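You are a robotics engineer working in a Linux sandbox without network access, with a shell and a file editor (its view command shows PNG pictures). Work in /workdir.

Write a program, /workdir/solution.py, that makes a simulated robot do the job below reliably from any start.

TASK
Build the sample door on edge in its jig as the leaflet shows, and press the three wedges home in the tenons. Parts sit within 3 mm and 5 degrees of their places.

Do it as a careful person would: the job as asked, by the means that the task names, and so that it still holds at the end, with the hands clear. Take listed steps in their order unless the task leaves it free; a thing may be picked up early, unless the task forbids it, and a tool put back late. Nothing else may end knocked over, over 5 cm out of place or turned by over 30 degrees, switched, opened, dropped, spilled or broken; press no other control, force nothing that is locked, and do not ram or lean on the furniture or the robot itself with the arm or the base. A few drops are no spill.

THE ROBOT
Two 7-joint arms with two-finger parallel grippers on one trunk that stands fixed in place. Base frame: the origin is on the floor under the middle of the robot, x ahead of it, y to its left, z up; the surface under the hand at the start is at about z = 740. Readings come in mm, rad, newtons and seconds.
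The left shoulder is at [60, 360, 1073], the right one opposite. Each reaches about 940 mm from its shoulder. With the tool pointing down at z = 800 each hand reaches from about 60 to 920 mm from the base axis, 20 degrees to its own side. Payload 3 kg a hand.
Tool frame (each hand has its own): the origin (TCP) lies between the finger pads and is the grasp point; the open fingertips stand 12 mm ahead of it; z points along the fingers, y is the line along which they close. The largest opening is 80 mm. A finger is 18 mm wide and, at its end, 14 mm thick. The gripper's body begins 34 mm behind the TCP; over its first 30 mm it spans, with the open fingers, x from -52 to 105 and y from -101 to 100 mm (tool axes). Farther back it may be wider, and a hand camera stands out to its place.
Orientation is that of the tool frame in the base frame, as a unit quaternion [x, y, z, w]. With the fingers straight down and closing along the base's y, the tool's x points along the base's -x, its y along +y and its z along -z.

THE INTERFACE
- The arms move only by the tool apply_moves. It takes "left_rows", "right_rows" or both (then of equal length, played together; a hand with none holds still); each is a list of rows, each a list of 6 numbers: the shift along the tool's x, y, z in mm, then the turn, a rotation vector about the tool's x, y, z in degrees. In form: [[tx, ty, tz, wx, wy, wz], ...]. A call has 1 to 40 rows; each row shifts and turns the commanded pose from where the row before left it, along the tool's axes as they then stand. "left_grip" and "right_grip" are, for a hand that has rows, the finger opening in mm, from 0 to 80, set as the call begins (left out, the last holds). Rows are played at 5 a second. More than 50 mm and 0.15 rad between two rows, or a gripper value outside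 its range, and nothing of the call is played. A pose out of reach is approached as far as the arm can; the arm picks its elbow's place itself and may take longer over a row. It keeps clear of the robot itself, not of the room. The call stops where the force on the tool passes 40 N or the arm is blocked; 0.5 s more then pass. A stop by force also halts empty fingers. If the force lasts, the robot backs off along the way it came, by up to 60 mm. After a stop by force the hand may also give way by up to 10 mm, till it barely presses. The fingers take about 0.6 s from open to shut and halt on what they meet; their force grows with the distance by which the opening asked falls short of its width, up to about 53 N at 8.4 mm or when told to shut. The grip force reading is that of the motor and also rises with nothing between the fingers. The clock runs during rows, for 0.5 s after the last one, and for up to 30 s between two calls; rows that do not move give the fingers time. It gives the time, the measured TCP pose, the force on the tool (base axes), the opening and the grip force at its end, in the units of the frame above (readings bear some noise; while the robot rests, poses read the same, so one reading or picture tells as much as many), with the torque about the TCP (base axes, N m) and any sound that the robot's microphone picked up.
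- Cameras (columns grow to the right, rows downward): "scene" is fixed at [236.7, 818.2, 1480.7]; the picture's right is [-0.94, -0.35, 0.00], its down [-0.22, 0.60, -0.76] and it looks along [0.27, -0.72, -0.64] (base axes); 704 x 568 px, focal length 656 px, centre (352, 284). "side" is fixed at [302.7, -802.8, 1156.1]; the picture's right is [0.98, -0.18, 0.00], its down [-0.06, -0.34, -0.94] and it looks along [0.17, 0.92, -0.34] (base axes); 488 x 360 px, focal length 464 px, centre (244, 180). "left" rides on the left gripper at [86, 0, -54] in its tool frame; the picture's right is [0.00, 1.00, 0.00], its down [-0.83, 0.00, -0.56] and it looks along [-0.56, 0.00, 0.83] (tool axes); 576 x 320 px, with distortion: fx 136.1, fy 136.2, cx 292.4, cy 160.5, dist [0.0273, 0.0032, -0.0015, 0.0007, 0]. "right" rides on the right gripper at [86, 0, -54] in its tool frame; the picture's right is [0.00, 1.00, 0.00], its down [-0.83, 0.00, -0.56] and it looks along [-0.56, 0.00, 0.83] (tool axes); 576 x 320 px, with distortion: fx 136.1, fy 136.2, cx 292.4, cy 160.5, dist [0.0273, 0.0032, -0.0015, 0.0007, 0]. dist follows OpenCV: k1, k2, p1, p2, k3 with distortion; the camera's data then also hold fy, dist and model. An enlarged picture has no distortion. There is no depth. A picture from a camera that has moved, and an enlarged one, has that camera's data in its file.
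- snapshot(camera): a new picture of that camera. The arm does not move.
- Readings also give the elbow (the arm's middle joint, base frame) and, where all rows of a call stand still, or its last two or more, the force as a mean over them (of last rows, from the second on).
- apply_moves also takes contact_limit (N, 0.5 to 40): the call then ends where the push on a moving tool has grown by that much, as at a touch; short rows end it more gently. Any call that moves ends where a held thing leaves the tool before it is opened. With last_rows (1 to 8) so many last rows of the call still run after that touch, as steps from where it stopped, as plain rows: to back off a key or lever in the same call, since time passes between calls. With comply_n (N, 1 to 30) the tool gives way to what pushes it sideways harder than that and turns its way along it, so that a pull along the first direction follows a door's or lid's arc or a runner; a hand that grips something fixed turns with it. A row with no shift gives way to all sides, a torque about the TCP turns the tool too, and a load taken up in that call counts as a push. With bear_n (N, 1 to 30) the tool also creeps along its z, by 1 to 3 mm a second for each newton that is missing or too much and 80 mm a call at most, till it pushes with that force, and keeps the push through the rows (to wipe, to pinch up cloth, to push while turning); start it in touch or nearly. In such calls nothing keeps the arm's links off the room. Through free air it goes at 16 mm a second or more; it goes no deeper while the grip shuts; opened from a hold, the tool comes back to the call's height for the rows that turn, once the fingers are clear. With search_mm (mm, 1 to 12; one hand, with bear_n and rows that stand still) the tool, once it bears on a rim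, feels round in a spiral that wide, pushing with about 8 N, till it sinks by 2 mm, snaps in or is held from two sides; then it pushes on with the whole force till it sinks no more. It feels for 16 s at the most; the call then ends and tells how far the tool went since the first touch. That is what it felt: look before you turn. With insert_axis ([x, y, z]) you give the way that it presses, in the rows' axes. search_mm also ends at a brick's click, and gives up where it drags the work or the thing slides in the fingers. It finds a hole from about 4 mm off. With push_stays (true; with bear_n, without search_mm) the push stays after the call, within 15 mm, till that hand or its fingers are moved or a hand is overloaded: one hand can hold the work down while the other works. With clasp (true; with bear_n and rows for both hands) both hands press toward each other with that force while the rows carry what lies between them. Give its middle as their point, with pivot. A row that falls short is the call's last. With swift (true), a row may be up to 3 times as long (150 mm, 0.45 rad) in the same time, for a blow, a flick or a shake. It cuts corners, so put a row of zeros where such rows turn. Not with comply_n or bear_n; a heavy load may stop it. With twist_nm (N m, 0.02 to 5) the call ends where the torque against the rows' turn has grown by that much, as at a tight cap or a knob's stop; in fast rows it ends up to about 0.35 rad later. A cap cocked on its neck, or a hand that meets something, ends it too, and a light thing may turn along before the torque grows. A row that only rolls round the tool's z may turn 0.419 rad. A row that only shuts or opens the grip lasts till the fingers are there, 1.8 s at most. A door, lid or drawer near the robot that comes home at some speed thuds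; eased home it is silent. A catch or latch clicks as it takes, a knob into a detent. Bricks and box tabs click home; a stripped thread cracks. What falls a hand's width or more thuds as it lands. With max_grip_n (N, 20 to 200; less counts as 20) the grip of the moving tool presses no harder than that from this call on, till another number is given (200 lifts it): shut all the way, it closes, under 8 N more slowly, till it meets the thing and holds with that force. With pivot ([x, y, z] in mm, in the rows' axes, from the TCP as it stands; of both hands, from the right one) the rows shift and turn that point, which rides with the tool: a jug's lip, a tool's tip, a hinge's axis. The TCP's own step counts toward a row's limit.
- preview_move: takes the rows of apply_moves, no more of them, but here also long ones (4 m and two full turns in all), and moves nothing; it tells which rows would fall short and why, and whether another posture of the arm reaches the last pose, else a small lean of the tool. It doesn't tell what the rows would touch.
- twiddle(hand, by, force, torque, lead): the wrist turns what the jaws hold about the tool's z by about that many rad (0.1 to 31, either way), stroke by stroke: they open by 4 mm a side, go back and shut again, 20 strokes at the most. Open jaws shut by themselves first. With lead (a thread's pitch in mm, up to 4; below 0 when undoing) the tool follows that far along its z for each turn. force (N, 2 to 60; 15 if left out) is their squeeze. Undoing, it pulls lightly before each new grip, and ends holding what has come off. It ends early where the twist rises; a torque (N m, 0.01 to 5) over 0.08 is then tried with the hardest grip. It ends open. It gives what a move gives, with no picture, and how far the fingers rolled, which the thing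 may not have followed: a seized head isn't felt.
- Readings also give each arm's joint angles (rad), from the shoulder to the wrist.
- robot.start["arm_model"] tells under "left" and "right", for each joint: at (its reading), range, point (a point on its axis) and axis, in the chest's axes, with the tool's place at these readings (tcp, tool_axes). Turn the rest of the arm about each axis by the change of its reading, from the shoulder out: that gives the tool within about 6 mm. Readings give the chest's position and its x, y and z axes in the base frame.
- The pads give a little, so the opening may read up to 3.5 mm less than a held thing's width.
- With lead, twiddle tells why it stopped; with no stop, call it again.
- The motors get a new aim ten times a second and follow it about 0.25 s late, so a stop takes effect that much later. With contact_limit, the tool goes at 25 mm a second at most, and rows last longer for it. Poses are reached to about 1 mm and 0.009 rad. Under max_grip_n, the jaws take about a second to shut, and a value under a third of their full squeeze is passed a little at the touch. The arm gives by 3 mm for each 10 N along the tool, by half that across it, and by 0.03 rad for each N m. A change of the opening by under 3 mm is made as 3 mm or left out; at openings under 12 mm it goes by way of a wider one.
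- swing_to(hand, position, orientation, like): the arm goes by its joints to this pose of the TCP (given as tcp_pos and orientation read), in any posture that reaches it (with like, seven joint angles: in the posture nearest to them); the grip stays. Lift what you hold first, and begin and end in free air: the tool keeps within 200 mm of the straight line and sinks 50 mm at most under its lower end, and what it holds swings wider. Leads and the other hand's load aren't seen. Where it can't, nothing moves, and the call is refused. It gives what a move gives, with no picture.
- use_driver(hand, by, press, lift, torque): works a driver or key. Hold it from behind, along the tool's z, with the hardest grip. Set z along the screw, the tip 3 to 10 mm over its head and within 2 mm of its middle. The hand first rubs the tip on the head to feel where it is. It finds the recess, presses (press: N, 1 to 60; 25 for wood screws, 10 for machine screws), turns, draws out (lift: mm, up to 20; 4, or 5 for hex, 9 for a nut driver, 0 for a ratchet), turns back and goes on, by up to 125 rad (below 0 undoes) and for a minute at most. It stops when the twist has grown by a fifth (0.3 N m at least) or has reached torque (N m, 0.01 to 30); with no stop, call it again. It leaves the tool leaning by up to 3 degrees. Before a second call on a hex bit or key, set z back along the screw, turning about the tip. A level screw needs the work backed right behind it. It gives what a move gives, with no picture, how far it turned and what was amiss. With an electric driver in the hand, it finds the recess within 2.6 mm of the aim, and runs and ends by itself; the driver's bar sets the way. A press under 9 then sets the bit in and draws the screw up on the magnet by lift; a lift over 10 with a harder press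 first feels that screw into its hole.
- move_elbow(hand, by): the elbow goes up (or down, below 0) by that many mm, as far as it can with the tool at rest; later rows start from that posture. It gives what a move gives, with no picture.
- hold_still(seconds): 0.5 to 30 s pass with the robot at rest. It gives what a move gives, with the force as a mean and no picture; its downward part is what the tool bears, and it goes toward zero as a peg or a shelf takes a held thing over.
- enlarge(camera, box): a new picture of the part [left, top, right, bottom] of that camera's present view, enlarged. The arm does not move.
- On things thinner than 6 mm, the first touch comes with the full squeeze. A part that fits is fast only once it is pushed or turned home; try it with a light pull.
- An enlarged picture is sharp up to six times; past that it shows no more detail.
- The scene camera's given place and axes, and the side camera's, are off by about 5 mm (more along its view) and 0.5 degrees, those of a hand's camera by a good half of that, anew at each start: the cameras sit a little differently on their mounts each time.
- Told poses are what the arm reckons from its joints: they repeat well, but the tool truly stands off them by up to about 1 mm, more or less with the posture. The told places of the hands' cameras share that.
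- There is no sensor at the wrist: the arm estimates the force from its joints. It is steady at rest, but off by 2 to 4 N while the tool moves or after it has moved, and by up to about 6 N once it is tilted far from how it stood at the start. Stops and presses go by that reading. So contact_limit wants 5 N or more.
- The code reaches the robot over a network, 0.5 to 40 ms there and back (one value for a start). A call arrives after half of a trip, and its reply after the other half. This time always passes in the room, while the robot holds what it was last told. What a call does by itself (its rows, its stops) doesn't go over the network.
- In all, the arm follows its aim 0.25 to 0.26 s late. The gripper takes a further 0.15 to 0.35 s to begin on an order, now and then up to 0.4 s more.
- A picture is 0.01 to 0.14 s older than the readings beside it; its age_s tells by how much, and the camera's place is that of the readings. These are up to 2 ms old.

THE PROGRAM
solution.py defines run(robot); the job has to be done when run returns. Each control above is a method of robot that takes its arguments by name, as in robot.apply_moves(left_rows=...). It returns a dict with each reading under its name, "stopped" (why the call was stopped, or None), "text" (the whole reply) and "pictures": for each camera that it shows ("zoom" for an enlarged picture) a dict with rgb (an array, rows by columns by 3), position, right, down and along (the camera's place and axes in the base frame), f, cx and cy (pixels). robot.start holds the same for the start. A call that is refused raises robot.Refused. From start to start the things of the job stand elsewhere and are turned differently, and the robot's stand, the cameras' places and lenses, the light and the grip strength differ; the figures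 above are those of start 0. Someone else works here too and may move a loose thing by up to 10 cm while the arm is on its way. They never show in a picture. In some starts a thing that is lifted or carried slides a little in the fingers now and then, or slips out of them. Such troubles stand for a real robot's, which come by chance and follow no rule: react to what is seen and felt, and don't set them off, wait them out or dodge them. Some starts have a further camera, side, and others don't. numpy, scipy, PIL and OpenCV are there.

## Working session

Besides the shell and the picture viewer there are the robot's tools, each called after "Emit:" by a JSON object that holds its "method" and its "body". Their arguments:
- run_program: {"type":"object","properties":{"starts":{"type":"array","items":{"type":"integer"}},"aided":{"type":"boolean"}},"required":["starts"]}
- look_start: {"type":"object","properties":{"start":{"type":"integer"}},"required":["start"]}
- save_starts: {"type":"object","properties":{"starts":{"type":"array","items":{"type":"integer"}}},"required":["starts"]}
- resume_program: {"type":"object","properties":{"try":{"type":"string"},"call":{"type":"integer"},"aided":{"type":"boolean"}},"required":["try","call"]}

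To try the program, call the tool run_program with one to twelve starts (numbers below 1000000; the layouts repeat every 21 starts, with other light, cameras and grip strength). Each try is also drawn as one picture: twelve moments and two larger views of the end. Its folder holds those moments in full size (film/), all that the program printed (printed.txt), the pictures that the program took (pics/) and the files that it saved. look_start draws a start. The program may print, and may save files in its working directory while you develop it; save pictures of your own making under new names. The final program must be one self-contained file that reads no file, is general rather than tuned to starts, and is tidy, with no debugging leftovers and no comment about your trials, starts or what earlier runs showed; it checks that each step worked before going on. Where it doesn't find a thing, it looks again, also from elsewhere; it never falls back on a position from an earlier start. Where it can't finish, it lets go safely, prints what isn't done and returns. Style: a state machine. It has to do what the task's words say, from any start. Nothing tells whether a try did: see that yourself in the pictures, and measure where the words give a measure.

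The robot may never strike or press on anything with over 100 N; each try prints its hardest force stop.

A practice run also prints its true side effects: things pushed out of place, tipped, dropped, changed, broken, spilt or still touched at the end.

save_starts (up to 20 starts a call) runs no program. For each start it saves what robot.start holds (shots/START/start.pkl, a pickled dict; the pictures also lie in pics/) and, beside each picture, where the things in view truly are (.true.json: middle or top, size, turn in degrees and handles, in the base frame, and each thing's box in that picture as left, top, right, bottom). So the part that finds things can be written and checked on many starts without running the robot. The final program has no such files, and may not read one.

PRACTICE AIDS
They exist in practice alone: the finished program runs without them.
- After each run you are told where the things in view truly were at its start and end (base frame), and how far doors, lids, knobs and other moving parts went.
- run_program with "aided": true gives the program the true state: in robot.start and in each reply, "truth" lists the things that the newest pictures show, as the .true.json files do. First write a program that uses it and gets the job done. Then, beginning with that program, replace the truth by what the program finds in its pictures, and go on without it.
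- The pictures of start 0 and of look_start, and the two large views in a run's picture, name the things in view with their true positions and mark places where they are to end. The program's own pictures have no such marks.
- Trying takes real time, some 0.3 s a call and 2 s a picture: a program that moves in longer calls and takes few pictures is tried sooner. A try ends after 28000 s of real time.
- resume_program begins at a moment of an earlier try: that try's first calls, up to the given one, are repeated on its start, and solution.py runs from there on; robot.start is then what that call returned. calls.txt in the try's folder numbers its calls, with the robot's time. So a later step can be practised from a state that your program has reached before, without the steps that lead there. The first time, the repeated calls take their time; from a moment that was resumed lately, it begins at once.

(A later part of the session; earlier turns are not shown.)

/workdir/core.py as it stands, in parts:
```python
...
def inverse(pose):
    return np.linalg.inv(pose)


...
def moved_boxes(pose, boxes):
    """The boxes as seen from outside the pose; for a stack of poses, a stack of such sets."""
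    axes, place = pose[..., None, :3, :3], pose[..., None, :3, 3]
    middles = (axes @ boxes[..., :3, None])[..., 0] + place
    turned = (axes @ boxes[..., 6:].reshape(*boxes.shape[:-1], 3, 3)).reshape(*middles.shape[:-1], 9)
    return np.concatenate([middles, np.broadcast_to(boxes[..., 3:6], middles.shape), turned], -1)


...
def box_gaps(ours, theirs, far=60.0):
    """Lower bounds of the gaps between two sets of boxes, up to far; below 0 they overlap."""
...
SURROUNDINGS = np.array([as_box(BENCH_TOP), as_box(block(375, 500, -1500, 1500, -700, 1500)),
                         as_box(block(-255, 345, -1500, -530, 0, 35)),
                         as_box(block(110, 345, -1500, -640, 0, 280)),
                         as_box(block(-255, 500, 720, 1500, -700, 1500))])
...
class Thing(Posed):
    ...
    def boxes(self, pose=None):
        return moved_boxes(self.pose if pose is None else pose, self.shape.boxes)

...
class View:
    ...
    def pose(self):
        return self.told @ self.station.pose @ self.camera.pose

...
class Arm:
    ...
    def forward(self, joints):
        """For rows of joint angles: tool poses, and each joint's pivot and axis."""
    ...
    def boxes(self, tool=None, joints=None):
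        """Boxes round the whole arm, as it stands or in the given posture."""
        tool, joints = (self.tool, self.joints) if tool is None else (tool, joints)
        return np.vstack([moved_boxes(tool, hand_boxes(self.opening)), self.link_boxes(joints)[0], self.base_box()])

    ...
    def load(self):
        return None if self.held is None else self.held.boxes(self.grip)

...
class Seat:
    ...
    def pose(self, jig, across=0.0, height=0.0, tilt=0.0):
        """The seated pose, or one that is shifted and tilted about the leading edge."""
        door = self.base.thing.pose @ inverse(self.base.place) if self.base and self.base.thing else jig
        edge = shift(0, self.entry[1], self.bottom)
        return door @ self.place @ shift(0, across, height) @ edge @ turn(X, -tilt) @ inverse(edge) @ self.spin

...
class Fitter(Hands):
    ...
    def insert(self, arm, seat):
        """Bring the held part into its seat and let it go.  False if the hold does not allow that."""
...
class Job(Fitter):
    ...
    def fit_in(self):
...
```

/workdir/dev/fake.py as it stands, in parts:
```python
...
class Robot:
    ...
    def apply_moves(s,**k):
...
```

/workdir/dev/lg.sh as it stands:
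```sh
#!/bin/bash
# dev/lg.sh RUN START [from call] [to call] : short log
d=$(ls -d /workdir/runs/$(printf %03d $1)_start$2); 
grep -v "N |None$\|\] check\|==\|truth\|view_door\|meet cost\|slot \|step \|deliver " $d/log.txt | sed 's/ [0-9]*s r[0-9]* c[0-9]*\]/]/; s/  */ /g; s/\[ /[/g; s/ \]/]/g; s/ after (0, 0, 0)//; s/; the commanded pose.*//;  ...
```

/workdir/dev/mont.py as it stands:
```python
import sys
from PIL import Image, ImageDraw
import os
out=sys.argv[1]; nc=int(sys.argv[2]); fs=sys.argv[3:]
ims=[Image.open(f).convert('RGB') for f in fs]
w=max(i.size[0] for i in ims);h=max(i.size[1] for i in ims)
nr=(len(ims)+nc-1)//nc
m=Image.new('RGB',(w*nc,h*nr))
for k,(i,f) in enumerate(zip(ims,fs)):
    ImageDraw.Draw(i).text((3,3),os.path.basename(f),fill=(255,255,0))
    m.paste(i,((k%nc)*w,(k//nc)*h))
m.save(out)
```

View /workdir/runs/023_start0/film/08_925s.png

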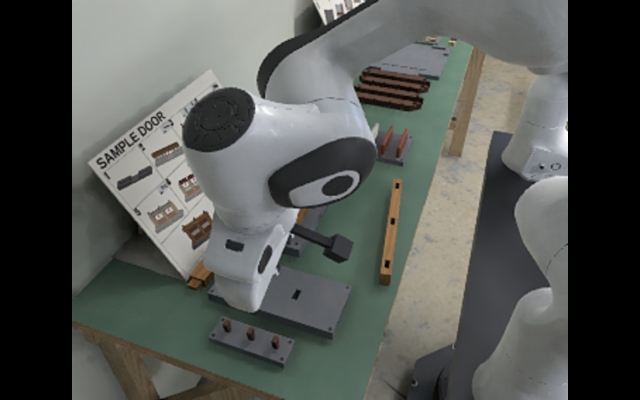

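```bash
cd /workdir; cat > /tmp/a.py <<'E'
import pickle,sys
sys.path.insert(0,'/workdir')
import numpy as np
np.set_printoptions(precision=2,suppress=True,linewidth=200)
import core
from core import *
for c in ('0421','0457','0459','0496','0535','0781'):
    j=pickle.load(open(f'runs/023_start0/st/{c}.pkl','rb'))
    a=j.arms[0]
    print(c,a.tool[:3,3],'x',a.tool[:3,0],'z',a.tool[:3,2],'F',a.force,'q',a.joints,a.opening)
    b=a.boxes()[:-1]
    for t in j.things:
        g=box_gaps(b,t.boxes(),200)
        if g.min()<70: print('    ',t.name,t.pose[:3,3],round(g.min(),1),'box',np.unravel_index(g.argmin(),g.shape))
    g=box_gaps(b,moved_boxes(j.bench,SURROUNDINGS),200); print('    surr',g.min(0))
    g=box_gaps(b,j.arms[1].boxes(),200); print('    other',g.min(), j.arms[1].tool[:3,3])
    print('   pivots',a.forward(a.joints)[1][0].round())
print(a.low,a.high)
E
python3 /tmp/a.py
```

```text
0421 [680.6 352.4 822.7] x [0.05 1.   0.01] z [ 0.05  0.   -1.  ] F [-4.6 -1.7  0.7] q [ 0.02  0.56 -0.01  1.98  0.    0.55 -1.61] 36.0
     rail stand [510.41 310.11 739.83] 45 box (np.int64(3), np.int64(0))
     wedge stand [515.39 425.34 739.47] 62 box (np.int64(3), np.int64(0))
     end rail [679.27 271.41 752.41] 46 box (np.int64(3), np.int64(0))
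    surr [ 69 147 200 200 200]
    other 200 [ 300.9 -449.4 1130. ]
   pivots [[  60.  360. 1073.]
 [  60.  360. 1073.]
 [ 229.  356. 1340.]
 [ 298.  355. 1296.]
 [ 583.  352. 1025.]
 [ 583.  352. 1025.]
 [ 676.  351.  923.]]
0457 [683.1 356.7 821.7] x [0.02 1.   0.  ] z [ 0.07  0.   -1.  ] F [-12.    2.2  13.9] q [-0.01  0.57  0.02  1.99 -0.03  0.52 -1.57] 36.0
     rail stand [510.41 310.11 739.83] 43 box (np.int64(3), np.int64(0))
     wedge stand [515.39 425.34 739.47] 65 box (np.int64(3), np.int64(0))
     wedge [515.29 425.52 762.48] 66 box (np.int64(6), np.int64(0))
     wedge [563.37 425.52 762.47] 66 box (np.int64(6), np.int64(0))
     end rail [679.64 271.49 751.08] 46 box (np.int64(3), np.int64(0))
    surr [ 67 146 200 200 200]
    other 200 [ 299.5 -450.4 1129.8]
   pivots [[  60.  360. 1073.]
 [  60.  360. 1073.]
 [ 229.  362. 1340.]
 [ 299.  362. 1295.]
 [ 580.  358. 1021.]
 [ 580.  358. 1021.]
 [ 676.  357.  921.]]
0459 [683.6 355.  823. ] x [ 0.02  1.   -0.  ] z [ 0.07 -0.01 -1.  ] F [-1.5 -1.7  0.6] q [-0.02  0.56  0.03  1.98 -0.02  0.52 -1.58] 36.0
     rail stand [510.41 310.11 739.83] 44 box (np.int64(3), np.int64(0))
     wedge stand [515.39 425.34 739.47] 65 box (np.int64(3), np.int64(0))
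     wedge [515.29 425.52 762.48] 68 box (np.int64(6), np.int64(0))
     wedge [563.37 425.52 762.47] 68 box (np.int64(6), np.int64(0))
     end rail [679.64 271.49 751.08] 47 box (np.int64(3), np.int64(0))
    surr [ 68 145 200 200 200]
    other 200 [ 300.1 -450.4 1129.4]
   pivots [[  60.  360. 1073.]
 [  60.  360. 1073.]
 [ 229.  363. 1340.]
 [ 298.  362. 1296.]
 [ 582.  357. 1024.]
 [ 582.  357. 1024.]
 [ 677.  354.  923.]]
0496 [679.  357.7 825.7] x [-0.06 -1.   -0.01] z [ 0.01  0.01 -1.  ] F [-0.2 -2.2  1.9] q [-0.23  0.58  0.24  1.96 -0.23  0.62  1.67] 36.0
     rail stand [510.41 310.11 739.83] 49 box (np.int64(0), np.int64(0))
     wedge stand [515.39 425.34 739.47] 59 box (np.int64(0), np.int64(0))
     end rail [679.69 271.48 750.99] 51 box (np.int64(0), np.int64(0))
    surr [ 73 147 200 200 200]
    other 200 [ 300.9 -449.9 1129.8]
   pivots [[  60.  360. 1073.]
 [  60.  360. 1073.]
 [ 228.  399. 1338.]
 [ 298.  396. 1294.]
 [ 589.  371. 1031.]
 [ 589.  371. 1031.]
 [ 677.  357.  926.]]
0535 [680.7 352.6 823.3] x [ 0.03  1.   -0.01] z [ 0.05 -0.01 -1.  ] F [-1.  -2.8  0.1] q [-0.13  0.57  0.14  1.98 -0.12  0.56 -1.51] 36.0
     rail stand [510.41 310.11 739.83] 45 box (np.int64(3), np.int64(0))
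     wedge stand [515.39 425.34 739.47] 62 box (np.int64(3), np.int64(0))
     lock rail [679.18 271.36 752.06] 47 box (np.int64(3), np.int64(0))
    surr [ 69 147 200 200 200]
    other 200 [ 301.1 -450.6 1130.4]
   pivots [[  60.  360. 1073.]
 [  60.  360. 1073.]
 [ 228.  382. 1340.]
 [ 298.  379. 1296.]
 [ 583.  362. 1026.]
 [ 583.  362. 1026.]
 [ 676.  353.  924.]]
0781 [688.7 302.  838.4] x [-0.02  0.97 -0.25] z [ 0.06 -0.25 -0.97] F [-2.5 -1.7  2. ] q [-0.21  0.57  0.28  1.96  0.19  0.57 -1.68] 44.9
     rail stand [510.41 310.11 739.83] 58 box (np.int64(3), np.int64(0))
     lock rail [679.83 271.29 750.98] 61 box (np.int64(3), np.int64(0))
    surr [ 82 140 200 200 200]
    other 200 [ 299.9 -449.5 1130.4]
   pivots [[  60.  360. 1073.]
 [  60.  360. 1073.]
 [ 228.  396. 1339.]
 [ 297.  387. 1295.]
 [ 589.  341. 1037.]
 [ 589.  341. 1037.]
 [ 683.  326.  936.]]
[-2.86 -1.73 -2.86  0.1  -2.86 -0.58 -3.65] [2.86 1.73 2.86 3.04 2.86 3.12 2.08]
```

View /workdir/runs/023_start0/ov/040.jpg

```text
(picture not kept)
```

```bash
cd /workdir; F=runs/023_start0/film; python3 dev/mont.py /tmp/m.png 2 $F/01_48s.png $F/02_108s.png $F/03_157s.png $F/11_1554s.png; tail -5 runs/023_start0/printed.txt; sed -n 44,56p runs/023_start0/calls.txt; python3 -c "
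import json
for t in json.load(open('shots/0/pics/000_scene.true.json')) if 0 else []: print(t)
"; ls shots/0 shots/0/pics
```

```text
Trouble in state fetch: the fingers met something beside the lock rail
Trouble in state fetch: the fingers met something beside the end rail
Trouble in state fetch: the left hand was stopped on its way: stopped in row 20 (left hand): the force on the tool passed its limit at 94 N (the readings are from after the stop); the commanded pose is now the measured one
Trouble in state fetch: the white board is not where it was
The door is built and wedged.
44 31.4 s enlarge
45 31.4 s enlarge
46 48.5 s apply_moves
47 49.4 s apply_moves
48 54.6 s apply_moves
49 55.3 s apply_moves
50 55.3 s enlarge
51 56.5 s apply_moves
52 58.4 s apply_moves
53 65.7 s apply_moves
54 67.2 s apply_moves
55 68.1 s apply_moves
56 74.6 s apply_moves
shots/0:
pics
start.pkl

shots/0/pics:
000_left.json
000_left.png
000_left.true.json
000_right.json
000_right.png
000_right.true.json
000_scene.json
000_scene.png
000_scene.true.json
000_side.json
000_side.png
000_side.true.json
```

View /tmp/m.png

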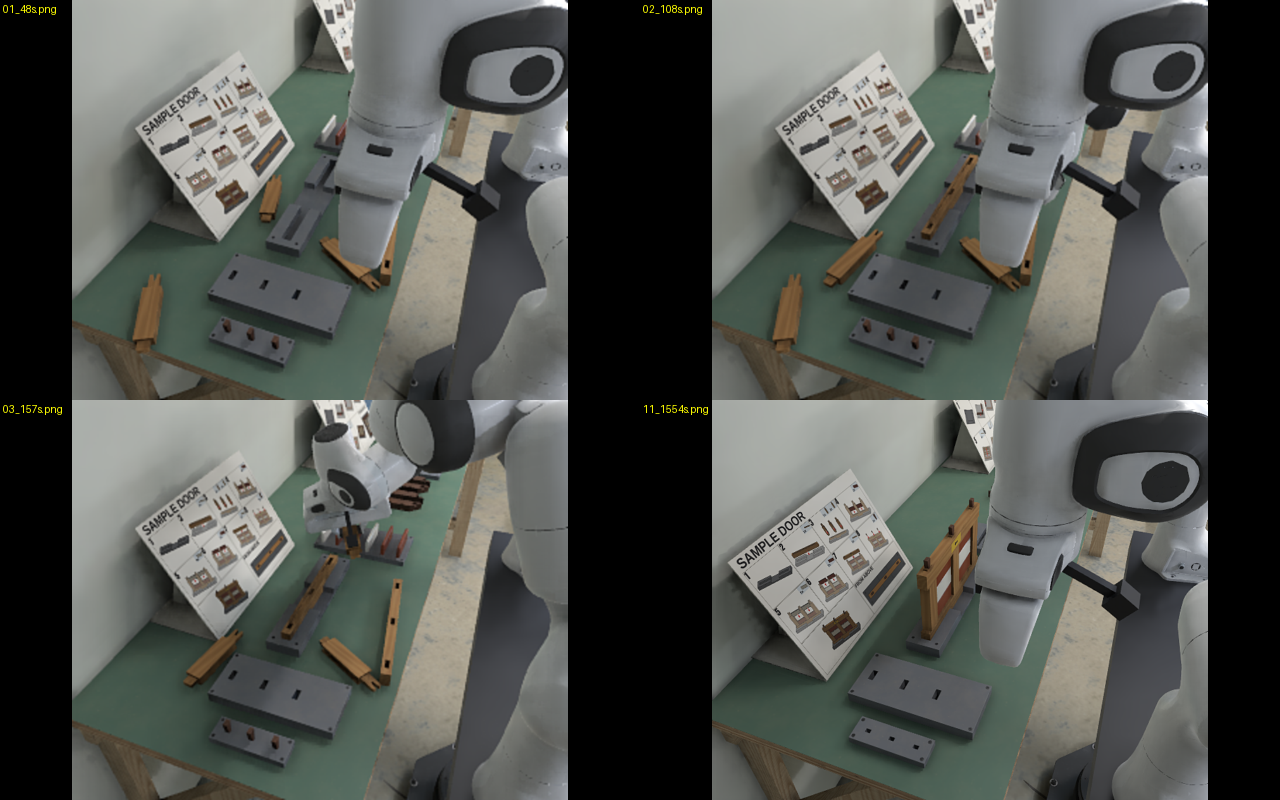

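```bash
cd /workdir; cat > solution.py <<'E'
import numpy as np, cv2
def run(robot):
    n=[0]
    def show(tag,r):
        print(tag,r['right_tcp_pos'],r['right_gripper_width'],r['right_gripper_force'],r['right_ft_force'],r['right_wrist_torque'],r.get('heard'),r.get('stopped'))
        p=robot.enlarge(camera='right',box=[220,170,364,250])['pictures']['zoom']['rgb']
        n[0]+=1; cv2.imwrite(f'c{n[0]}.png',np.asarray(p)[...,::-1])
    show('start',robot.start)
    show('open',robot.apply_moves(right_rows=[[0]*6],right_grip=48.7))
    show('wait',robot.hold_still(seconds=2))
    show('shut',robot.apply_moves(right_rows=[[0]*6],right_grip=14))
    show('open',robot.apply_moves(right_rows=[[0]*6],right_grip=30))
E
```

```text
(no output)
```

Emit:
{"method": "resume_program", "body": {"try": "023_start0", "call": 128}}

```text
start 0: the program ran to its end; ended at 196 s after 9 calls; force stops 0; side effects: door rail is still touched; picture: runs/024_start0/film.png
truly, at the start (base frame, mm): hinge stile middle [429.0, -32.0, 758.0], turned -94.0 degrees; lock stile middle [348.0, 51.0, 758.0], turned -81.0 degrees; end rail middle [729.0, 436.0, 751.0], turned 28.0 degrees; lock rail middle [409.0, 184.0, 751.0], turned 59.0 degrees; end rail middle [654.0, 45.0, 751.0], turned 16.0 degrees; red door board middle [401.0, -280.0, 767.0], turned -90.0 degrees; red door board middle [533.0, -280.0, 767.0], turned -90.0 degrees; white door board middle [489.0, -280.0, 767.0], turned -90.0 degrees; white door board middle [621.0, -280.0, 767.0], turned -90.0 degrees; red door board middle [445.0, -280.0, 767.0], turned -90.0 degrees; red door board middle [577.0, -280.0, 767.0], turned -90.0 degrees; tenon wedge middle [468.0, 425.0, 763.0], turned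 -90.0 degrees; tenon wedge middle [516.0, 425.0, 763.0], turned -90.0 degrees; tenon wedge middle [564.0, 425.0, 763.0], turned -90.0 degrees; mitred side middle [521.0, -533.0, 751.0], turned 0.0 degrees; leaflet middle [795.0, 9.0, 873.0], turned -91.0 degrees
truly, at the end (base frame, mm): hinge stile middle [556.0, 20.0, 766.0], turned -90.0 degrees; lock stile middle [348.0, 51.0, 758.0], turned -81.0 degrees; end rail middle [562.0, -112.0, 854.0], turned 90.0 degrees; lock rail middle [409.0, 184.0, 751.0], turned 59.0 degrees; end rail middle [683.0, 269.0, 751.0], turned -9.0 degrees; red door board middle [401.0, -280.0, 767.0], turned -90.0 degrees; red door board middle [533.0, -280.0, 767.0], turned -90.0 degrees; white door board middle [489.0, -280.0, 767.0], turned -90.0 degrees; white door board middle [621.0, -280.0, 767.0], turned -90.0 degrees; red door board middle [445.0, -280.0, 767.0], turned -90.0 degrees; red door board middle [577.0, -280.0, 767.0], turned -90.0 degrees; tenon wedge middle [468.0, 425.0, 763.0], turned -90.0 degrees; tenon wedge middle [516.0, 425.0, 763.0], turned -90.0 degrees; tenon wedge middle [564.0, 425.0, 763.0], turned -90.0 degrees; leaflet middle [795.0, 9.0, 873.0], turned -91.0 degrees
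start [556.3, -111.5, 918.5] 8.7 53.0 [-2.9, -0.5, 14.3] [-0.16, 0.24, -0.02] None None
open [550.4, -111.2, 918.2] 47.0 0.0 [-17.8, -3.0, 4.5] [0.17, -0.03, -0.18] None None
wait [550.5, -111.1, 918.2] 47.0 0.0 [-17.7, -2.7, 4.5] [0.15, -0.03, -0.16] None None
shut [556.8, -111.4, 918.5] 13.9 0.0 [0.1, -1.3, 1.4] [0.04, 0.09, -0.11] None None
open [556.4, -111.4, 918.4] 29.9 0.1 [0.8, -1.7, 0.8] [0.19, 0.27, -0.06] None None
```

```bash
cd /workdir; R=runs/024_start0; ls $R; python3 dev/mont.py /tmp/m.png 2 $R/c1.png $R/c2.png $R/c4.png $R/c5.png
```

```text
c1.png
c2.png
c3.png
c4.png
c5.png
calls.txt
film
film.png
pics
printed.txt
solution.py
```

View /tmp/m.png

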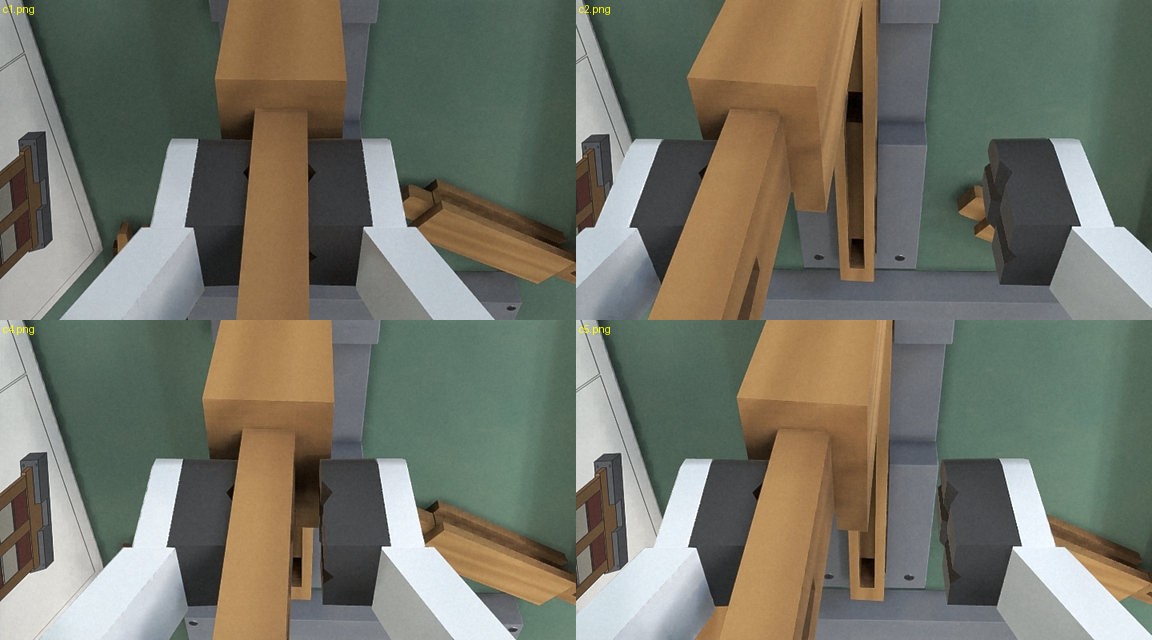

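```bash
cd /workdir; cat > dev/cling.py <<'E'
import numpy as np, cv2
class T:
    def __init__(s,robot): s.r=robot; s.ims=[]
    def show(s,tag,r):
        print(tag,r['right_tcp_pos'],r['right_gripper_width'],r['right_ft_force'],r['right_wrist_torque'],r.get('heard') or '',r.get('stopped') or '')
        p=np.array(s.r.enlarge(camera='right',box=[220,180,364,260])['pictures']['zoom']['rgb'])[...,::-1]
        p=cv2.resize(p[:,60:500],None,fx=.7,fy=.7,interpolation=cv2.INTER_AREA); cv2.putText(p,tag,(4,18),0,.6,(0,255,255),2); s.ims.append(p)
        ims=s.ims+[p*0]*(-len(s.ims)%4)
        cv2.imwrite('m.png',np.vstack([np.hstack(ims[i:i+4]) for i in range(0,len(ims),4)]))
    def mv(s,tag,*rows,**k):
        r=s.r.apply_moves(right_rows=[list(map(float,r)) for r in rows] or [[0.]*6],**k)
        if tag: s.show(tag,r)
E
cat > solution.py <<'E'
import sys; sys.path.insert(0,'/workdir/dev'); sys.dont_write_bytecode=True
from cling import *
def run(robot):
    t=T(robot)
    t.mv('unload',(0,0,-2,0,0,0))
    t.mv('open22',right_grip=22)
    t.mv('reshut',right_grip=0)
    t.mv('open22',right_grip=22)
    t.mv('up4',(0,0,-4,0,0,0))
    t.mv('down6',(0,0,6,0,0,0))
    t.mv('x+4',(4,0,-2,0,0,0))
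    t.mv('x-4',(-8,0,0,0,0,0))
    t.mv('rz8',(4,0,0,0,0,8))
    t.mv('rz-8',(0,0,0,0,0,-8),(0,0,0,0,0,-8))
    t.mv('ry8',(0,0,0,0,0,8),(0,0,0,0,8,0))
    t.mv('ry-8',(0,0,0,0,-8,0),(0,0,0,0,-8,0))
E
```

```text
(no output)
```

Emit:
{"method": "resume_program", "body": {"try": "023_start0", "call": 128}}

```text
start 0: the program ran to its end; ended at 201 s after 24 calls; force stops 0; side effects: door rail is still touched; picture: runs/025_start0/film.png
truly, at the start (base frame, mm): hinge stile middle [429.0, -32.0, 758.0], turned -94.0 degrees; lock stile middle [348.0, 51.0, 758.0], turned -81.0 degrees; end rail middle [729.0, 436.0, 751.0], turned 28.0 degrees; lock rail middle [409.0, 184.0, 751.0], turned 59.0 degrees; end rail middle [654.0, 45.0, 751.0], turned 16.0 degrees; red door board middle [401.0, -280.0, 767.0], turned -90.0 degrees; red door board middle [533.0, -280.0, 767.0], turned -90.0 degrees; white door board middle [489.0, -280.0, 767.0], turned -90.0 degrees; white door board middle [621.0, -280.0, 767.0], turned -90.0 degrees; red door board middle [445.0, -280.0, 767.0], turned -90.0 degrees; red door board middle [577.0, -280.0, 767.0], turned -90.0 degrees; tenon wedge middle [468.0, 425.0, 763.0], turned -90.0 degrees; tenon wedge middle [516.0, 425.0, 763.0], turned -90.0 degrees; tenon wedge middle [564.0, 425.0, 763.0], turned -90.0 degrees; mitred side middle [521.0, -533.0, 751.0], turned 0.0 degrees; leaflet middle [795.0, 9.0, 873.0], turned -91.0 degrees
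truly, at the end (base frame, mm): hinge stile middle [556.0, 20.0, 766.0], turned -90.0 degrees; lock stile middle [348.0, 51.0, 758.0], turned -81.0 degrees; end rail middle [560.0, -116.0, 855.0], turned 90.0 degrees; lock rail middle [409.0, 184.0, 751.0], turned 59.0 degrees; end rail middle [683.0, 269.0, 751.0], turned -9.0 degrees; red door board middle [401.0, -280.0, 767.0], turned -90.0 degrees; red door board middle [533.0, -280.0, 767.0], turned -90.0 degrees; white door board middle [489.0, -280.0, 767.0], turned -90.0 degrees; white door board middle [621.0, -280.0, 767.0], turned -90.0 degrees; red door board middle [445.0, -280.0, 767.0], turned -90.0 degrees; red door board middle [577.0, -280.0, 767.0], turned -90.0 degrees; tenon wedge middle [468.0, 425.0, 763.0], turned -90.0 degrees; tenon wedge middle [516.0, 425.0, 763.0], turned -90.0 degrees; tenon wedge middle [564.0, 425.0, 763.0], turned -90.0 degrees; leaflet middle [795.0, 9.0, 873.0], turned -91.0 degrees; mitred side middle [521.0, -533.0, 751.0], turned 0.0 degrees
unload [556.2, -111.5, 918.5] 8.7 [-1.1, -1.6, 10.6] [-0.15, 0.17, -0.01]  
open22 [556.1, -111.5, 918.6] 21.5 [-0.9, -1.9, 1.3] [0.16, 0.0, -0.02]  
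reshut [556.1, -111.6, 918.6] 8.7 [-0.4, -0.7, 0.3] [-0.03, -0.06, -0.04]  
open22 [556.0, -111.6, 918.6] 21.5 [-1.7, -0.8, 0.3] [0.02, -0.08, -0.01]  
up4 [554.9, -111.8, 918.4] 21.5 [-1.8, -0.4, 3.6] [0.02, -0.11, 0.06]  
down6 [556.4, -111.7, 918.2] 21.5 [0.6, -1.4, 14.2] [-0.2, 0.04, 0.1]  
x+4 [555.3, -114.0, 918.4] 21.5 [-0.7, 2.5, 12.7] [0.15, 0.01, 0.17]  
x-4 [556.2, -110.1, 918.3] 21.5 [-2.7, -4.6, 9.9] [-0.37, -0.24, 0.27]  
rz8 [554.6, -110.8, 918.6] 21.5 [-3.0, -1.9, 11.2] [-0.06, -0.21, 3.14]  
rz-8 [556.0, -112.0, 918.5] 21.2 [-3.0, -0.1, 10.8] [0.27, -0.18, -3.36]  
ry8 [556.3, -103.7, 919.3] 21.5 [-1.1, 14.9, 7.4] [2.51, 0.07, 0.01]  
ry-8 [556.9, -120.4, 919.3] 21.5 [-1.0, -15.7, 15.3] [-1.92, -0.09, -0.04]
```

View /workdir/runs/025_start0/m.png

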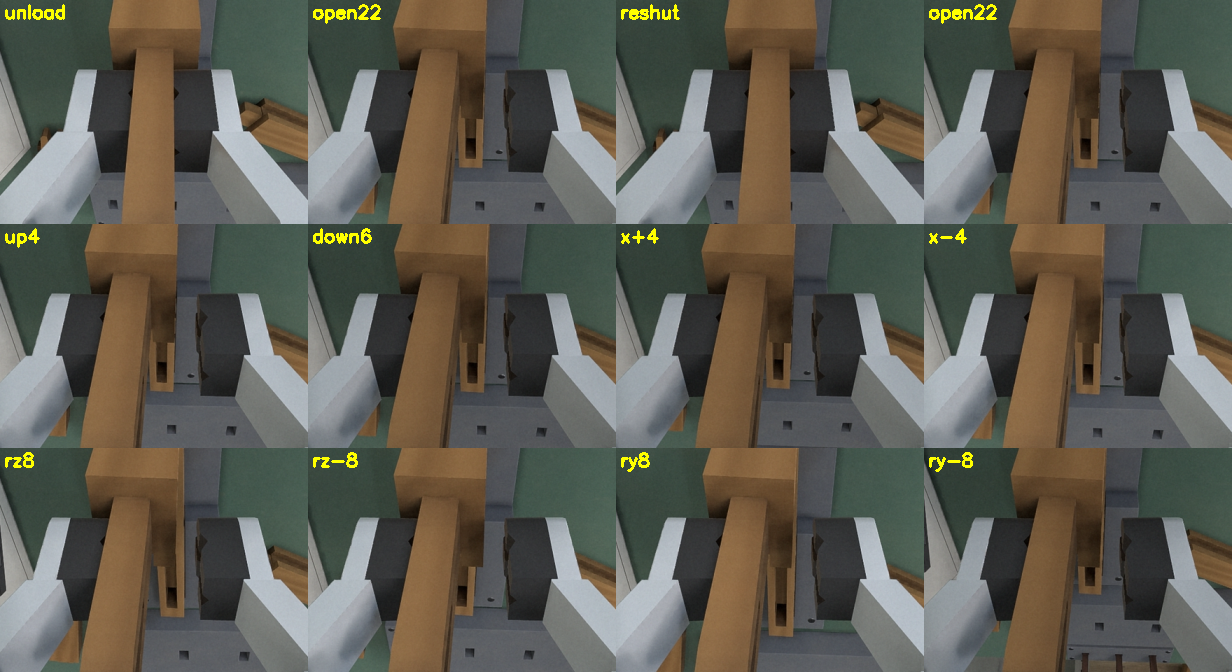

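```bash
cd /workdir; for d in runs/0*; do [ -f $d/log.txt ] && grep -H "grip .*rail.* opening [0-9]\.\|cling" $d/log.txt | sed 's/runs.//; s/.log.txt//; s/ [0-9]*s r[0-9]* c[0-9]*\]/]/; s/  */ /g' | awk '{k=$1; sub(/:.*/,"",k); o=""; for(i=1;i<=NF;i++) if($i=="opening") o=$(i+1); printf "%s %s=%s ", (NR==1?k:""), substr($1,index($1,"[")), o} END{if(NR)print ""}'; done; dev/lg.sh 18 0 | grep -n "rail" | head -30
```

```text
010_start12 [108]=9.0  [112]=9.0  [118]=9.0  [124]=9.0  [130]=9.0  [136]=9.0 
011_start12 [112]=9.0 
013_start12 [152]=9.0  [157]=9.0  [198]=9.0  [203]=9.0 
018_start0 [119]=9.0  [123]=9.0  [166]=8.7  [171]=8.7  [213]=9.0  [218]=9.0 
018_start13 [178]=9.0  [183]=9.0  [222]=9.0  [226]=9.0  [273]=9.0  [278]=9.0 
018_start5 [230]=9.1  [235]=9.1  [280]=9.1  [284]=9.1 
023_start0 [121]=8.7  [126]=8.7  [309]=9.0  [315]=9.0  [400]=9.0  [405]=9.0  [850]=9.0  [855]=9.0 
023_start4 [159]=9.1  [166]=9.1  [211]=9.1  [216]=9.1  [266]=9.1  [273]=9.1 
023_start5 [262]=9.1  [268]=9.1  [316]=9.1  [321]=9.1  [366]=9.1  [371]=9.1 
4:[46] found lock rail 0.78 [407.89 184.65 751.49] [-0. -1. 0.]
5:[46] found end rail 0.69 [728.5 436.63 751.13] [-0. 1. -0.]
6:[46] found end rail 0.76 [653.16 44.99 751.37] [0. 1. 0.]
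8:[46] drag end rail by [19.57 169.83 0.] 27 deg ease -9.0 -> 6.0 left cost 0.0
9:[50] confirm end rail q 0.82 moved [1. 0.2] #001
19:[83] fetch end rail at [728.5 436.63 751.13] left cost 0.9 grasp [0. 7. -10.] z [-0.01 0. -1.] width 36.0 opening 62.0
20:[89] confirm end rail q 0.78 moved [1.6 0.3] #007
21:[96] grip end rail q 0.79 opening 35.4 change [0.42 -0.32 0.21 -0.01 -0.07 -0.03] #008
25:[119] grip end rail q 0.77 opening 9.0 change [-0.13 0.86 -0.2 0.28 -0.07 0.05] #012
26:[123] grip end rail q 0.64 opening 9.0 change [0.11 0.07 -0.11 -0.11 -0.31 0.03] #013
27:[123] line_up end rail -132.0 right error [0.4 -0.19 0.54 -0.01 -0.01 0.07] #014
30:[132] fetch lock rail at [407.89 184.65 751.49] left cost 0.9 grasp [0. -7. -80.] z [-0. -0. -1.] width 22.0 opening 48.0
31:[138] confirm lock rail q 0.80 moved [1.4 0.3] #016
32:[145] grip lock rail q 0.66 opening 21.2 change [0.2 0.82 0.15 0.04 -0.14 0.31] #017
36:[166] grip lock rail q 0.78 opening 8.7 change [-0.1 -0.18 -0.23 -0.1 0.01 -0.1] #021
37:[171] grip lock rail q 0.80 opening 8.7 change [-0.03 0.21 -0.1 0.15 -0.27 -0.05] #022
38:[171] line_up lock rail 0.0 right error [0.6 -1.03 -0.01 -0.04 0.01 -0.02] #023
41:[180] fetch end rail at [672.73 214.81 751.37] left cost 1.6 grasp [0. 10.14 -82.72] z [-0.05 -0.26 -0.97] width 22.0 opening 48.0
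42:[185] confirm end rail q 0.80 moved [3.2 0.2] #025
43:[192] grip end rail q 0.67 opening 20.9 change [0.35 1.12 0.13 0.17 0.07 -0.44] #026
47:[213] grip end rail q 0.83 opening 9.0 change [0.03 -0.76 -0.2 -0.23 -0.05 -0.15] #030
48:[218] grip end rail q 0.79 opening 9.0 change [0.22 0.63 -0.06 -0.03 -0.11 0.14] #031
49:[218] line_up end rail 132.0 right error [0.47 -1.19 0.16 -0.06 0.04 -0.04] #032
```

```bash
cd /workdir; dev/lg.sh 18 0 170 260 | grep -i "trouble\|seen\|missing\|lowered\|>" | head; cat > /tmp/a.py <<'E'
import pickle,sys,glob,os
sys.path.insert(0,'/workdir')
import numpy as np
np.set_printoptions(precision=2,suppress=True,linewidth=200)
import core
from core import *
for d in ('018_start0','018_start13','018_start5','023_start0','023_start4','023_start5'):
  for f in sorted(glob.glob(f'runs/{d}/st/*fit_in.pkl')):
    try: j=pickle.load(open(f,'rb'))
    except Exception as e: print(f,e); continue
    for a in j.arms:
        if a.held and 'rail' in a.held.name:
            h=inverse(a.grip)
            print(d,os.path.basename(f)[:4],a.name,a.held.name,a.opening,h[:3,3],'z',h[:3,2],'x',h[:3,0])
E
python3 /tmp/a.py
```

```text
[173] lowered drop 0.0 at [-0.4 -0.88 -0.37 -0.09 -0.04 -0.26] force [-1.5 -4. 13.1]
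[220] lowered drop 0.0 at [-0.32 -0.52 -0.22 0.27 0.18 0.29] force [-1.8 -4.2 11.7]
[245] lowered drop 54.0 at [-0.58 0.5 -0.35 -0.16 0.25 -0.19] force [-0.7 -2.8 2.3]
018_start0 0119 right end rail 9.0 [-0.55 -0.76 64.2 ] z [-0.01  0.   -1.  ] x [-1.   -0.01  0.01]
018_start0 0166 right lock rail 8.7 [ 0.24  0.05 64.4 ] z [-0. -0. -1.] x [ 1.  0. -0.]
018_start0 0213 right end rail 9.0 [-0.29 -0.45 64.61] z [ 0. -0. -1.] x [ 1. -0.  0.]
018_start13 0178 left lock rail 9.0 [-0.11 -0.21 65.13] z [ 0. -0. -1.] x [-1. -0. -0.]
018_start13 0222 right end rail 9.0 [ 0.25 -0.71 63.26] z [-0.  0. -1.] x [-1.  0.  0.]
018_start13 0273 right end rail 9.0 [-0.6  -0.98 64.77] z [ 0.  0. -1.] x [ 1. -0.  0.]
018_start5 0230 right lock rail 9.1 [ 0.6   0.09 64.29] z [-0.  0. -1.] x [ 1.  0. -0.]
018_start5 0280 right end rail 9.1 [-0.39 -0.32 64.21] z [ 0. -0. -1.] x [-1. -0. -0.]
023_start0 0121 right end rail 8.7 [ 0.06  0.3  63.75] z [-0.   -0.01 -1.  ] x [-1. -0.  0.]
023_start0 0309 right lock rail 9.0 [-0.2  -0.11 64.21] z [ 0. -0. -1.] x [ 1. -0.  0.]
023_start0 0400 left end rail 9.0 [ 0.06 -0.03 64.46] z [-0.01 -0.   -1.  ] x [-1.    0.    0.01]
023_start0 0850 right end rail 9.0 [-0.27  0.14 64.4 ] z [-0.  0. -1.] x [-1. -0.  0.]
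023_start4 0159 right lock rail 9.1 [-0.1   0.25 64.33] z [ 0.  0. -1.] x [ 1. -0.  0.]
023_start4 0211 right end rail 9.1 [ 0.24 -0.18 65.08] z [-0. -0. -1.] x [-1. -0.  0.]
023_start4 0266 right end rail 9.1 [-0.12  0.25 65.13] z [-0.  0. -1.] x [ 1.  0. -0.]
023_start5 0262 right lock rail 9.1 [-0.14 -0.25 65.  ] z [ 0.  0. -1.] x [ 1. -0.  0.]
023_start5 0316 left end rail 9.1 [-0.19  0.36 64.52] z [-0. -0. -1.] x [-1. -0.  0.]
023_start5 0366 right end rail 9.1 [ 0.06  0.23 65.07] z [ 0. -0. -1.] x [-1.  0. -0.]
```

```bash
cd /workdir; sed -n 111,119p runs/023_start0/calls.txt; cat > solution.py <<'E'
import sys; sys.path.insert(0,'/workdir/dev'); sys.dont_write_bytecode=True
from cling import *
def run(robot):
    t=T(robot); Z=[[0.]*6]
    rng=np.random.default_rng(0); at=np.zeros(6)
    for k in range(14):
        r=robot.apply_moves(right_rows=Z,right_grip=0); w=r['right_gripper_width']; f=r['right_ft_force']
        r=robot.apply_moves(right_rows=Z,right_grip=31)
        print(k,at.round(1),w,f,'->',r['right_gripper_width'],r['right_ft_force'],r['stopped'] or '')
        if np.linalg.norm(r['right_ft_force'])>7:
            t.show('locked',r)
            for o in (50,65,80):
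                t.mv(f'open{o}',right_grip=o)
            break
        new=rng.normal(0,[1,1,1,.3,.3,.3]); robot.apply_moves(right_rows=[list(map(float,new-at))]); at=new
E
```

```text
111 161.8 s apply_moves
112 161.8 s enlarge
113 162.9 s apply_moves
114 164.4 s apply_moves
115 165.5 s apply_moves
116 166.6 s apply_moves
117 168.5 s apply_moves
118 172.9 s apply_moves
119 173.7 s apply_moves
```

Emit:
{"method": "resume_program", "body": {"try": "023_start0", "call": 114}}

```text
start 0: the program ran to its end; ended at 172 s after 9 calls; force stops 0; side effects: door rail is still touched; picture: runs/026_start0/film.png
truly, at the start (base frame, mm): hinge stile middle [429.0, -32.0, 758.0], turned -94.0 degrees; lock stile middle [348.0, 51.0, 758.0], turned -81.0 degrees; end rail middle [729.0, 436.0, 751.0], turned 28.0 degrees; lock rail middle [409.0, 184.0, 751.0], turned 59.0 degrees; end rail middle [654.0, 45.0, 751.0], turned 16.0 degrees; red door board middle [401.0, -280.0, 767.0], turned -90.0 degrees; red door board middle [533.0, -280.0, 767.0], turned -90.0 degrees; white door board middle [489.0, -280.0, 767.0], turned -90.0 degrees; white door board middle [621.0, -280.0, 767.0], turned -90.0 degrees; red door board middle [445.0, -280.0, 767.0], turned -90.0 degrees; red door board middle [577.0, -280.0, 767.0], turned -90.0 degrees; tenon wedge middle [468.0, 425.0, 763.0], turned -90.0 degrees; tenon wedge middle [516.0, 425.0, 763.0], turned -90.0 degrees; tenon wedge middle [564.0, 425.0, 763.0], turned -90.0 degrees; mitred side middle [521.0, -533.0, 751.0], turned 0.0 degrees; leaflet middle [795.0, 9.0, 873.0], turned -91.0 degrees
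truly, at the end (base frame, mm): hinge stile middle [556.0, 20.0, 766.0], turned -90.0 degrees; lock stile middle [348.0, 51.0, 758.0], turned -81.0 degrees; end rail middle [504.0, -107.0, 885.0], turned 24.0 degrees; lock rail middle [409.0, 184.0, 751.0], turned 59.0 degrees; end rail middle [683.0, 269.0, 751.0], turned -9.0 degrees; red door board middle [401.0, -280.0, 767.0], turned -90.0 degrees; red door board middle [533.0, -280.0, 767.0], turned -90.0 degrees; white door board middle [489.0, -280.0, 767.0], turned -90.0 degrees; white door board middle [621.0, -280.0, 767.0], turned -90.0 degrees; red door board middle [445.0, -280.0, 767.0], turned -90.0 degrees; red door board middle [577.0, -280.0, 767.0], turned -90.0 degrees; tenon wedge middle [468.0, 425.0, 763.0], turned -90.0 degrees; tenon wedge middle [516.0, 425.0, 763.0], turned -90.0 degrees; tenon wedge middle [564.0, 425.0, 763.0], turned -90.0 degrees; leaflet middle [795.0, 9.0, 873.0], turned -91.0 degrees; mitred side middle [521.0, -533.0, 751.0], turned 0.0 degrees
0 [0. 0. 0. 0. 0. 0.] 8.7 [-1.5, -2.2, 1.1] -> 29.9 [-3.6, 1.2, 6.8] 
locked [533.2, -160.6, 909.1] 29.9 [-3.6, 1.2, 6.8] [0.04, -0.2, -0.32]  
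open50 [533.3, -159.0, 911.6] 49.6 [-1.2, 0.8, 8.2] [0.07, -0.24, -0.4]  
open65 [534.1, -156.6, 915.8] 64.4 [-4.2, 1.3, 7.6] [0.18, -0.22, -0.25]  
open80 [533.7, -155.5, 918.3] 79.2 [-1.8, 0.4, 7.3] [0.4, -0.17, -0.28]
```

```bash
cd /workdir; cat >> dev/cling.py <<'E'
Z=[[0.]*6]
def loop(robot,close,n,seed,base=np.zeros(6),sig=(.8,.8,.8,.3,.3,.3)):
    rng=np.random.default_rng(seed); at=np.zeros(6); out=[]
    for k in range(n):
        new=base+rng.normal(0,sig)
        robot.apply_moves(right_rows=[[0,0,-4.,0,0,0],list(map(float,new-at+[0,0,4,0,0,0]))],right_grip=31); at=new
        r=close(); w=r['right_gripper_width']; out.append(w)
        if w<8.85: print('LOCK?',k,at.round(1)); break
    print(out); return out[-1]<8.85
E
cat > solution.py <<'E'
import sys; sys.path.insert(0,'/workdir/dev'); sys.dont_write_bytecode=True
from cling import *
def run(robot):
    t=T(robot)
    if loop(robot,lambda:robot.apply_moves(right_rows=Z,right_grip=0),40,1):
        t.mv('open',right_grip=22)
        t.mv('soft',right_grip=0,max_grip_n=20)
        t.mv('open',right_grip=22,max_grip_n=200)
        t.mv('rx10',(0,0,0,5,0,0),(0,0,0,5,0,0))
        t.mv('rx-10',*[(0,0,0,-5,0,0)]*4)
        t.mv('back',(0,0,0,5,0,0),(0,0,0,5,0,0))
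        t.mv('z-12',*[(0,0,-3,0,0,0)]*4)
        t.mv('z-24',*[(0,0,-3,0,0,0)]*4)
E
```

```text
(no output)
```

Emit:
{"method": "resume_program", "body": {"try": "023_start0", "call": 114}}

```text
start 0: the program ran to its end; ended at 256 s after 80 calls; force stops 0; side effects: door rail is still touched; picture: runs/027_start0/film.png
truly, at the start (base frame, mm): hinge stile middle [429.0, -32.0, 758.0], turned -94.0 degrees; lock stile middle [348.0, 51.0, 758.0], turned -81.0 degrees; end rail middle [729.0, 436.0, 751.0], turned 28.0 degrees; lock rail middle [409.0, 184.0, 751.0], turned 59.0 degrees; end rail middle [654.0, 45.0, 751.0], turned 16.0 degrees; red door board middle [401.0, -280.0, 767.0], turned -90.0 degrees; red door board middle [533.0, -280.0, 767.0], turned -90.0 degrees; white door board middle [489.0, -280.0, 767.0], turned -90.0 degrees; white door board middle [621.0, -280.0, 767.0], turned -90.0 degrees; red door board middle [445.0, -280.0, 767.0], turned -90.0 degrees; red door board middle [577.0, -280.0, 767.0], turned -90.0 degrees; tenon wedge middle [468.0, 425.0, 763.0], turned -90.0 degrees; tenon wedge middle [516.0, 425.0, 763.0], turned -90.0 degrees; tenon wedge middle [564.0, 425.0, 763.0], turned -90.0 degrees; mitred side middle [521.0, -533.0, 751.0], turned 0.0 degrees; leaflet middle [795.0, 9.0, 873.0], turned -91.0 degrees
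truly, at the end (base frame, mm): hinge stile middle [556.0, 20.0, 766.0], turned -90.0 degrees; lock stile middle [348.0, 51.0, 758.0], turned -81.0 degrees; end rail middle [505.0, -107.0, 892.0], turned 24.0 degrees; lock rail middle [409.0, 184.0, 751.0], turned 59.0 degrees; end rail middle [683.0, 269.0, 751.0], turned -9.0 degrees; red door board middle [401.0, -280.0, 767.0], turned -90.0 degrees; red door board middle [533.0, -280.0, 767.0], turned -90.0 degrees; white door board middle [489.0, -280.0, 767.0], turned -90.0 degrees; white door board middle [621.0, -280.0, 767.0], turned -90.0 degrees; red door board middle [445.0, -280.0, 767.0], turned -90.0 degrees; red door board middle [577.0, -280.0, 767.0], turned -90.0 degrees; tenon wedge middle [468.0, 425.0, 763.0], turned -90.0 degrees; tenon wedge middle [516.0, 425.0, 763.0], turned -90.0 degrees; tenon wedge middle [564.0, 425.0, 763.0], turned -90.0 degrees; leaflet middle [795.0, 9.0, 873.0], turned -91.0 degrees; mitred side middle [521.0, -533.0, 751.0], turned 0.0 degrees
[9.0, 9.0, 9.0, 9.0, 9.0, 9.0, 9.0, 9.0, 9.0, 9.0, 9.0, 9.0, 9.0, 9.0, 9.0, 9.0, 9.0, 9.0, 9.0, 9.0, 9.0, 9.0, 9.0, 9.0, 9.0, 9.0, 9.0, 9.0, 9.0, 9.0, 9.0, 9.0, 9.0, 9.0, 9.0, 9.0, 9.0, 9.0, 9.0, 9.0]
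```

```bash
cd /workdir; cat > solution.py <<'E'
import sys; sys.path.insert(0,'/workdir/dev'); sys.dont_write_bytecode=True
from cling import *
def run(robot):
    t=T(robot); out=[]
    g=lambda o,**k: robot.apply_moves(right_rows=Z,right_grip=o,**k)
    for k in range(4):
        g(14); r=g(0); out.append((r['right_gripper_width'],r['right_gripper_force']))
        if out[-1][0]<8.85: break
        g(31)
    print('two stage',out)
    if out[-1][0]>8.85:
        out=[]
        for k in range(12):
            r=g(0); out.append(r['right_gripper_width'])
            if out[-1]<8.85: break
            g(31+3*(k%3))
        print('plain',out)
    if k<11:
        t.mv('open',right_grip=45)
        for a in (10,20,30): t.mv(f'rx{a}',(0,0,0,5,0,0),(0,0,0,5,0,0),pivot=[0,-22,3])
E
```

```text
(no output)
```

Emit:
{"method": "resume_program", "body": {"try": "023_start0", "call": 114}}

```text
start 0: the program ran to its end; ended at 174 s after 13 calls; force stops 0; side effects: door rail is still touched; picture: runs/028_start0/film.png
truly, at the start (base frame, mm): hinge stile middle [429.0, -32.0, 758.0], turned -94.0 degrees; lock stile middle [348.0, 51.0, 758.0], turned -81.0 degrees; end rail middle [729.0, 436.0, 751.0], turned 28.0 degrees; lock rail middle [409.0, 184.0, 751.0], turned 59.0 degrees; end rail middle [654.0, 45.0, 751.0], turned 16.0 degrees; red door board middle [401.0, -280.0, 767.0], turned -90.0 degrees; red door board middle [533.0, -280.0, 767.0], turned -90.0 degrees; white door board middle [489.0, -280.0, 767.0], turned -90.0 degrees; white door board middle [621.0, -280.0, 767.0], turned -90.0 degrees; red door board middle [445.0, -280.0, 767.0], turned -90.0 degrees; red door board middle [577.0, -280.0, 767.0], turned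 -90.0 degrees; tenon wedge middle [468.0, 425.0, 763.0], turned -90.0 degrees; tenon wedge middle [516.0, 425.0, 763.0], turned -90.0 degrees; tenon wedge middle [564.0, 425.0, 763.0], turned -90.0 degrees; mitred side middle [521.0, -533.0, 751.0], turned 0.0 degrees; leaflet middle [795.0, 9.0, 873.0], turned -91.0 degrees
truly, at the end (base frame, mm): hinge stile middle [556.0, 20.0, 766.0], turned -90.0 degrees; lock stile middle [348.0, 51.0, 758.0], turned -81.0 degrees; end rail middle [505.0, -106.0, 889.0], turned 24.0 degrees; lock rail middle [409.0, 184.0, 751.0], turned 59.0 degrees; end rail middle [683.0, 269.0, 751.0], turned -9.0 degrees; red door board middle [401.0, -280.0, 767.0], turned -90.0 degrees; red door board middle [533.0, -280.0, 767.0], turned -90.0 degrees; white door board middle [489.0, -280.0, 767.0], turned -90.0 degrees; white door board middle [621.0, -280.0, 767.0], turned -90.0 degrees; red door board middle [445.0, -280.0, 767.0], turned -90.0 degrees; red door board middle [577.0, -280.0, 767.0], turned -90.0 degrees; tenon wedge middle [468.0, 425.0, 763.0], turned -90.0 degrees; tenon wedge middle [516.0, 425.0, 763.0], turned -90.0 degrees; tenon wedge middle [564.0, 425.0, 763.0], turned -90.0 degrees; leaflet middle [795.0, 9.0, 873.0], turned -91.0 degrees; mitred side middle [521.0, -533.0, 751.0], turned 0.0 degrees
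two stage [(9.0, 52.7), (8.7, 53.2)]
open [532.8, -160.0, 908.9] 44.1 [-4.9, 3.6, 4.7] [0.33, -0.1, -0.34]  
rx10 [531.3, -157.1, 906.9] 44.1 [-2.1, 3.9, 3.5] [0.19, -0.02, -0.15]  
rx20 [530.5, -156.6, 904.3] 44.7 [-1.9, -2.8, -0.3] [0.2, -0.22, -0.2]  
rx30 [529.2, -153.6, 903.3] 44.7 [0.4, -1.8, 1.1] [0.2, -0.1, -0.1]
```

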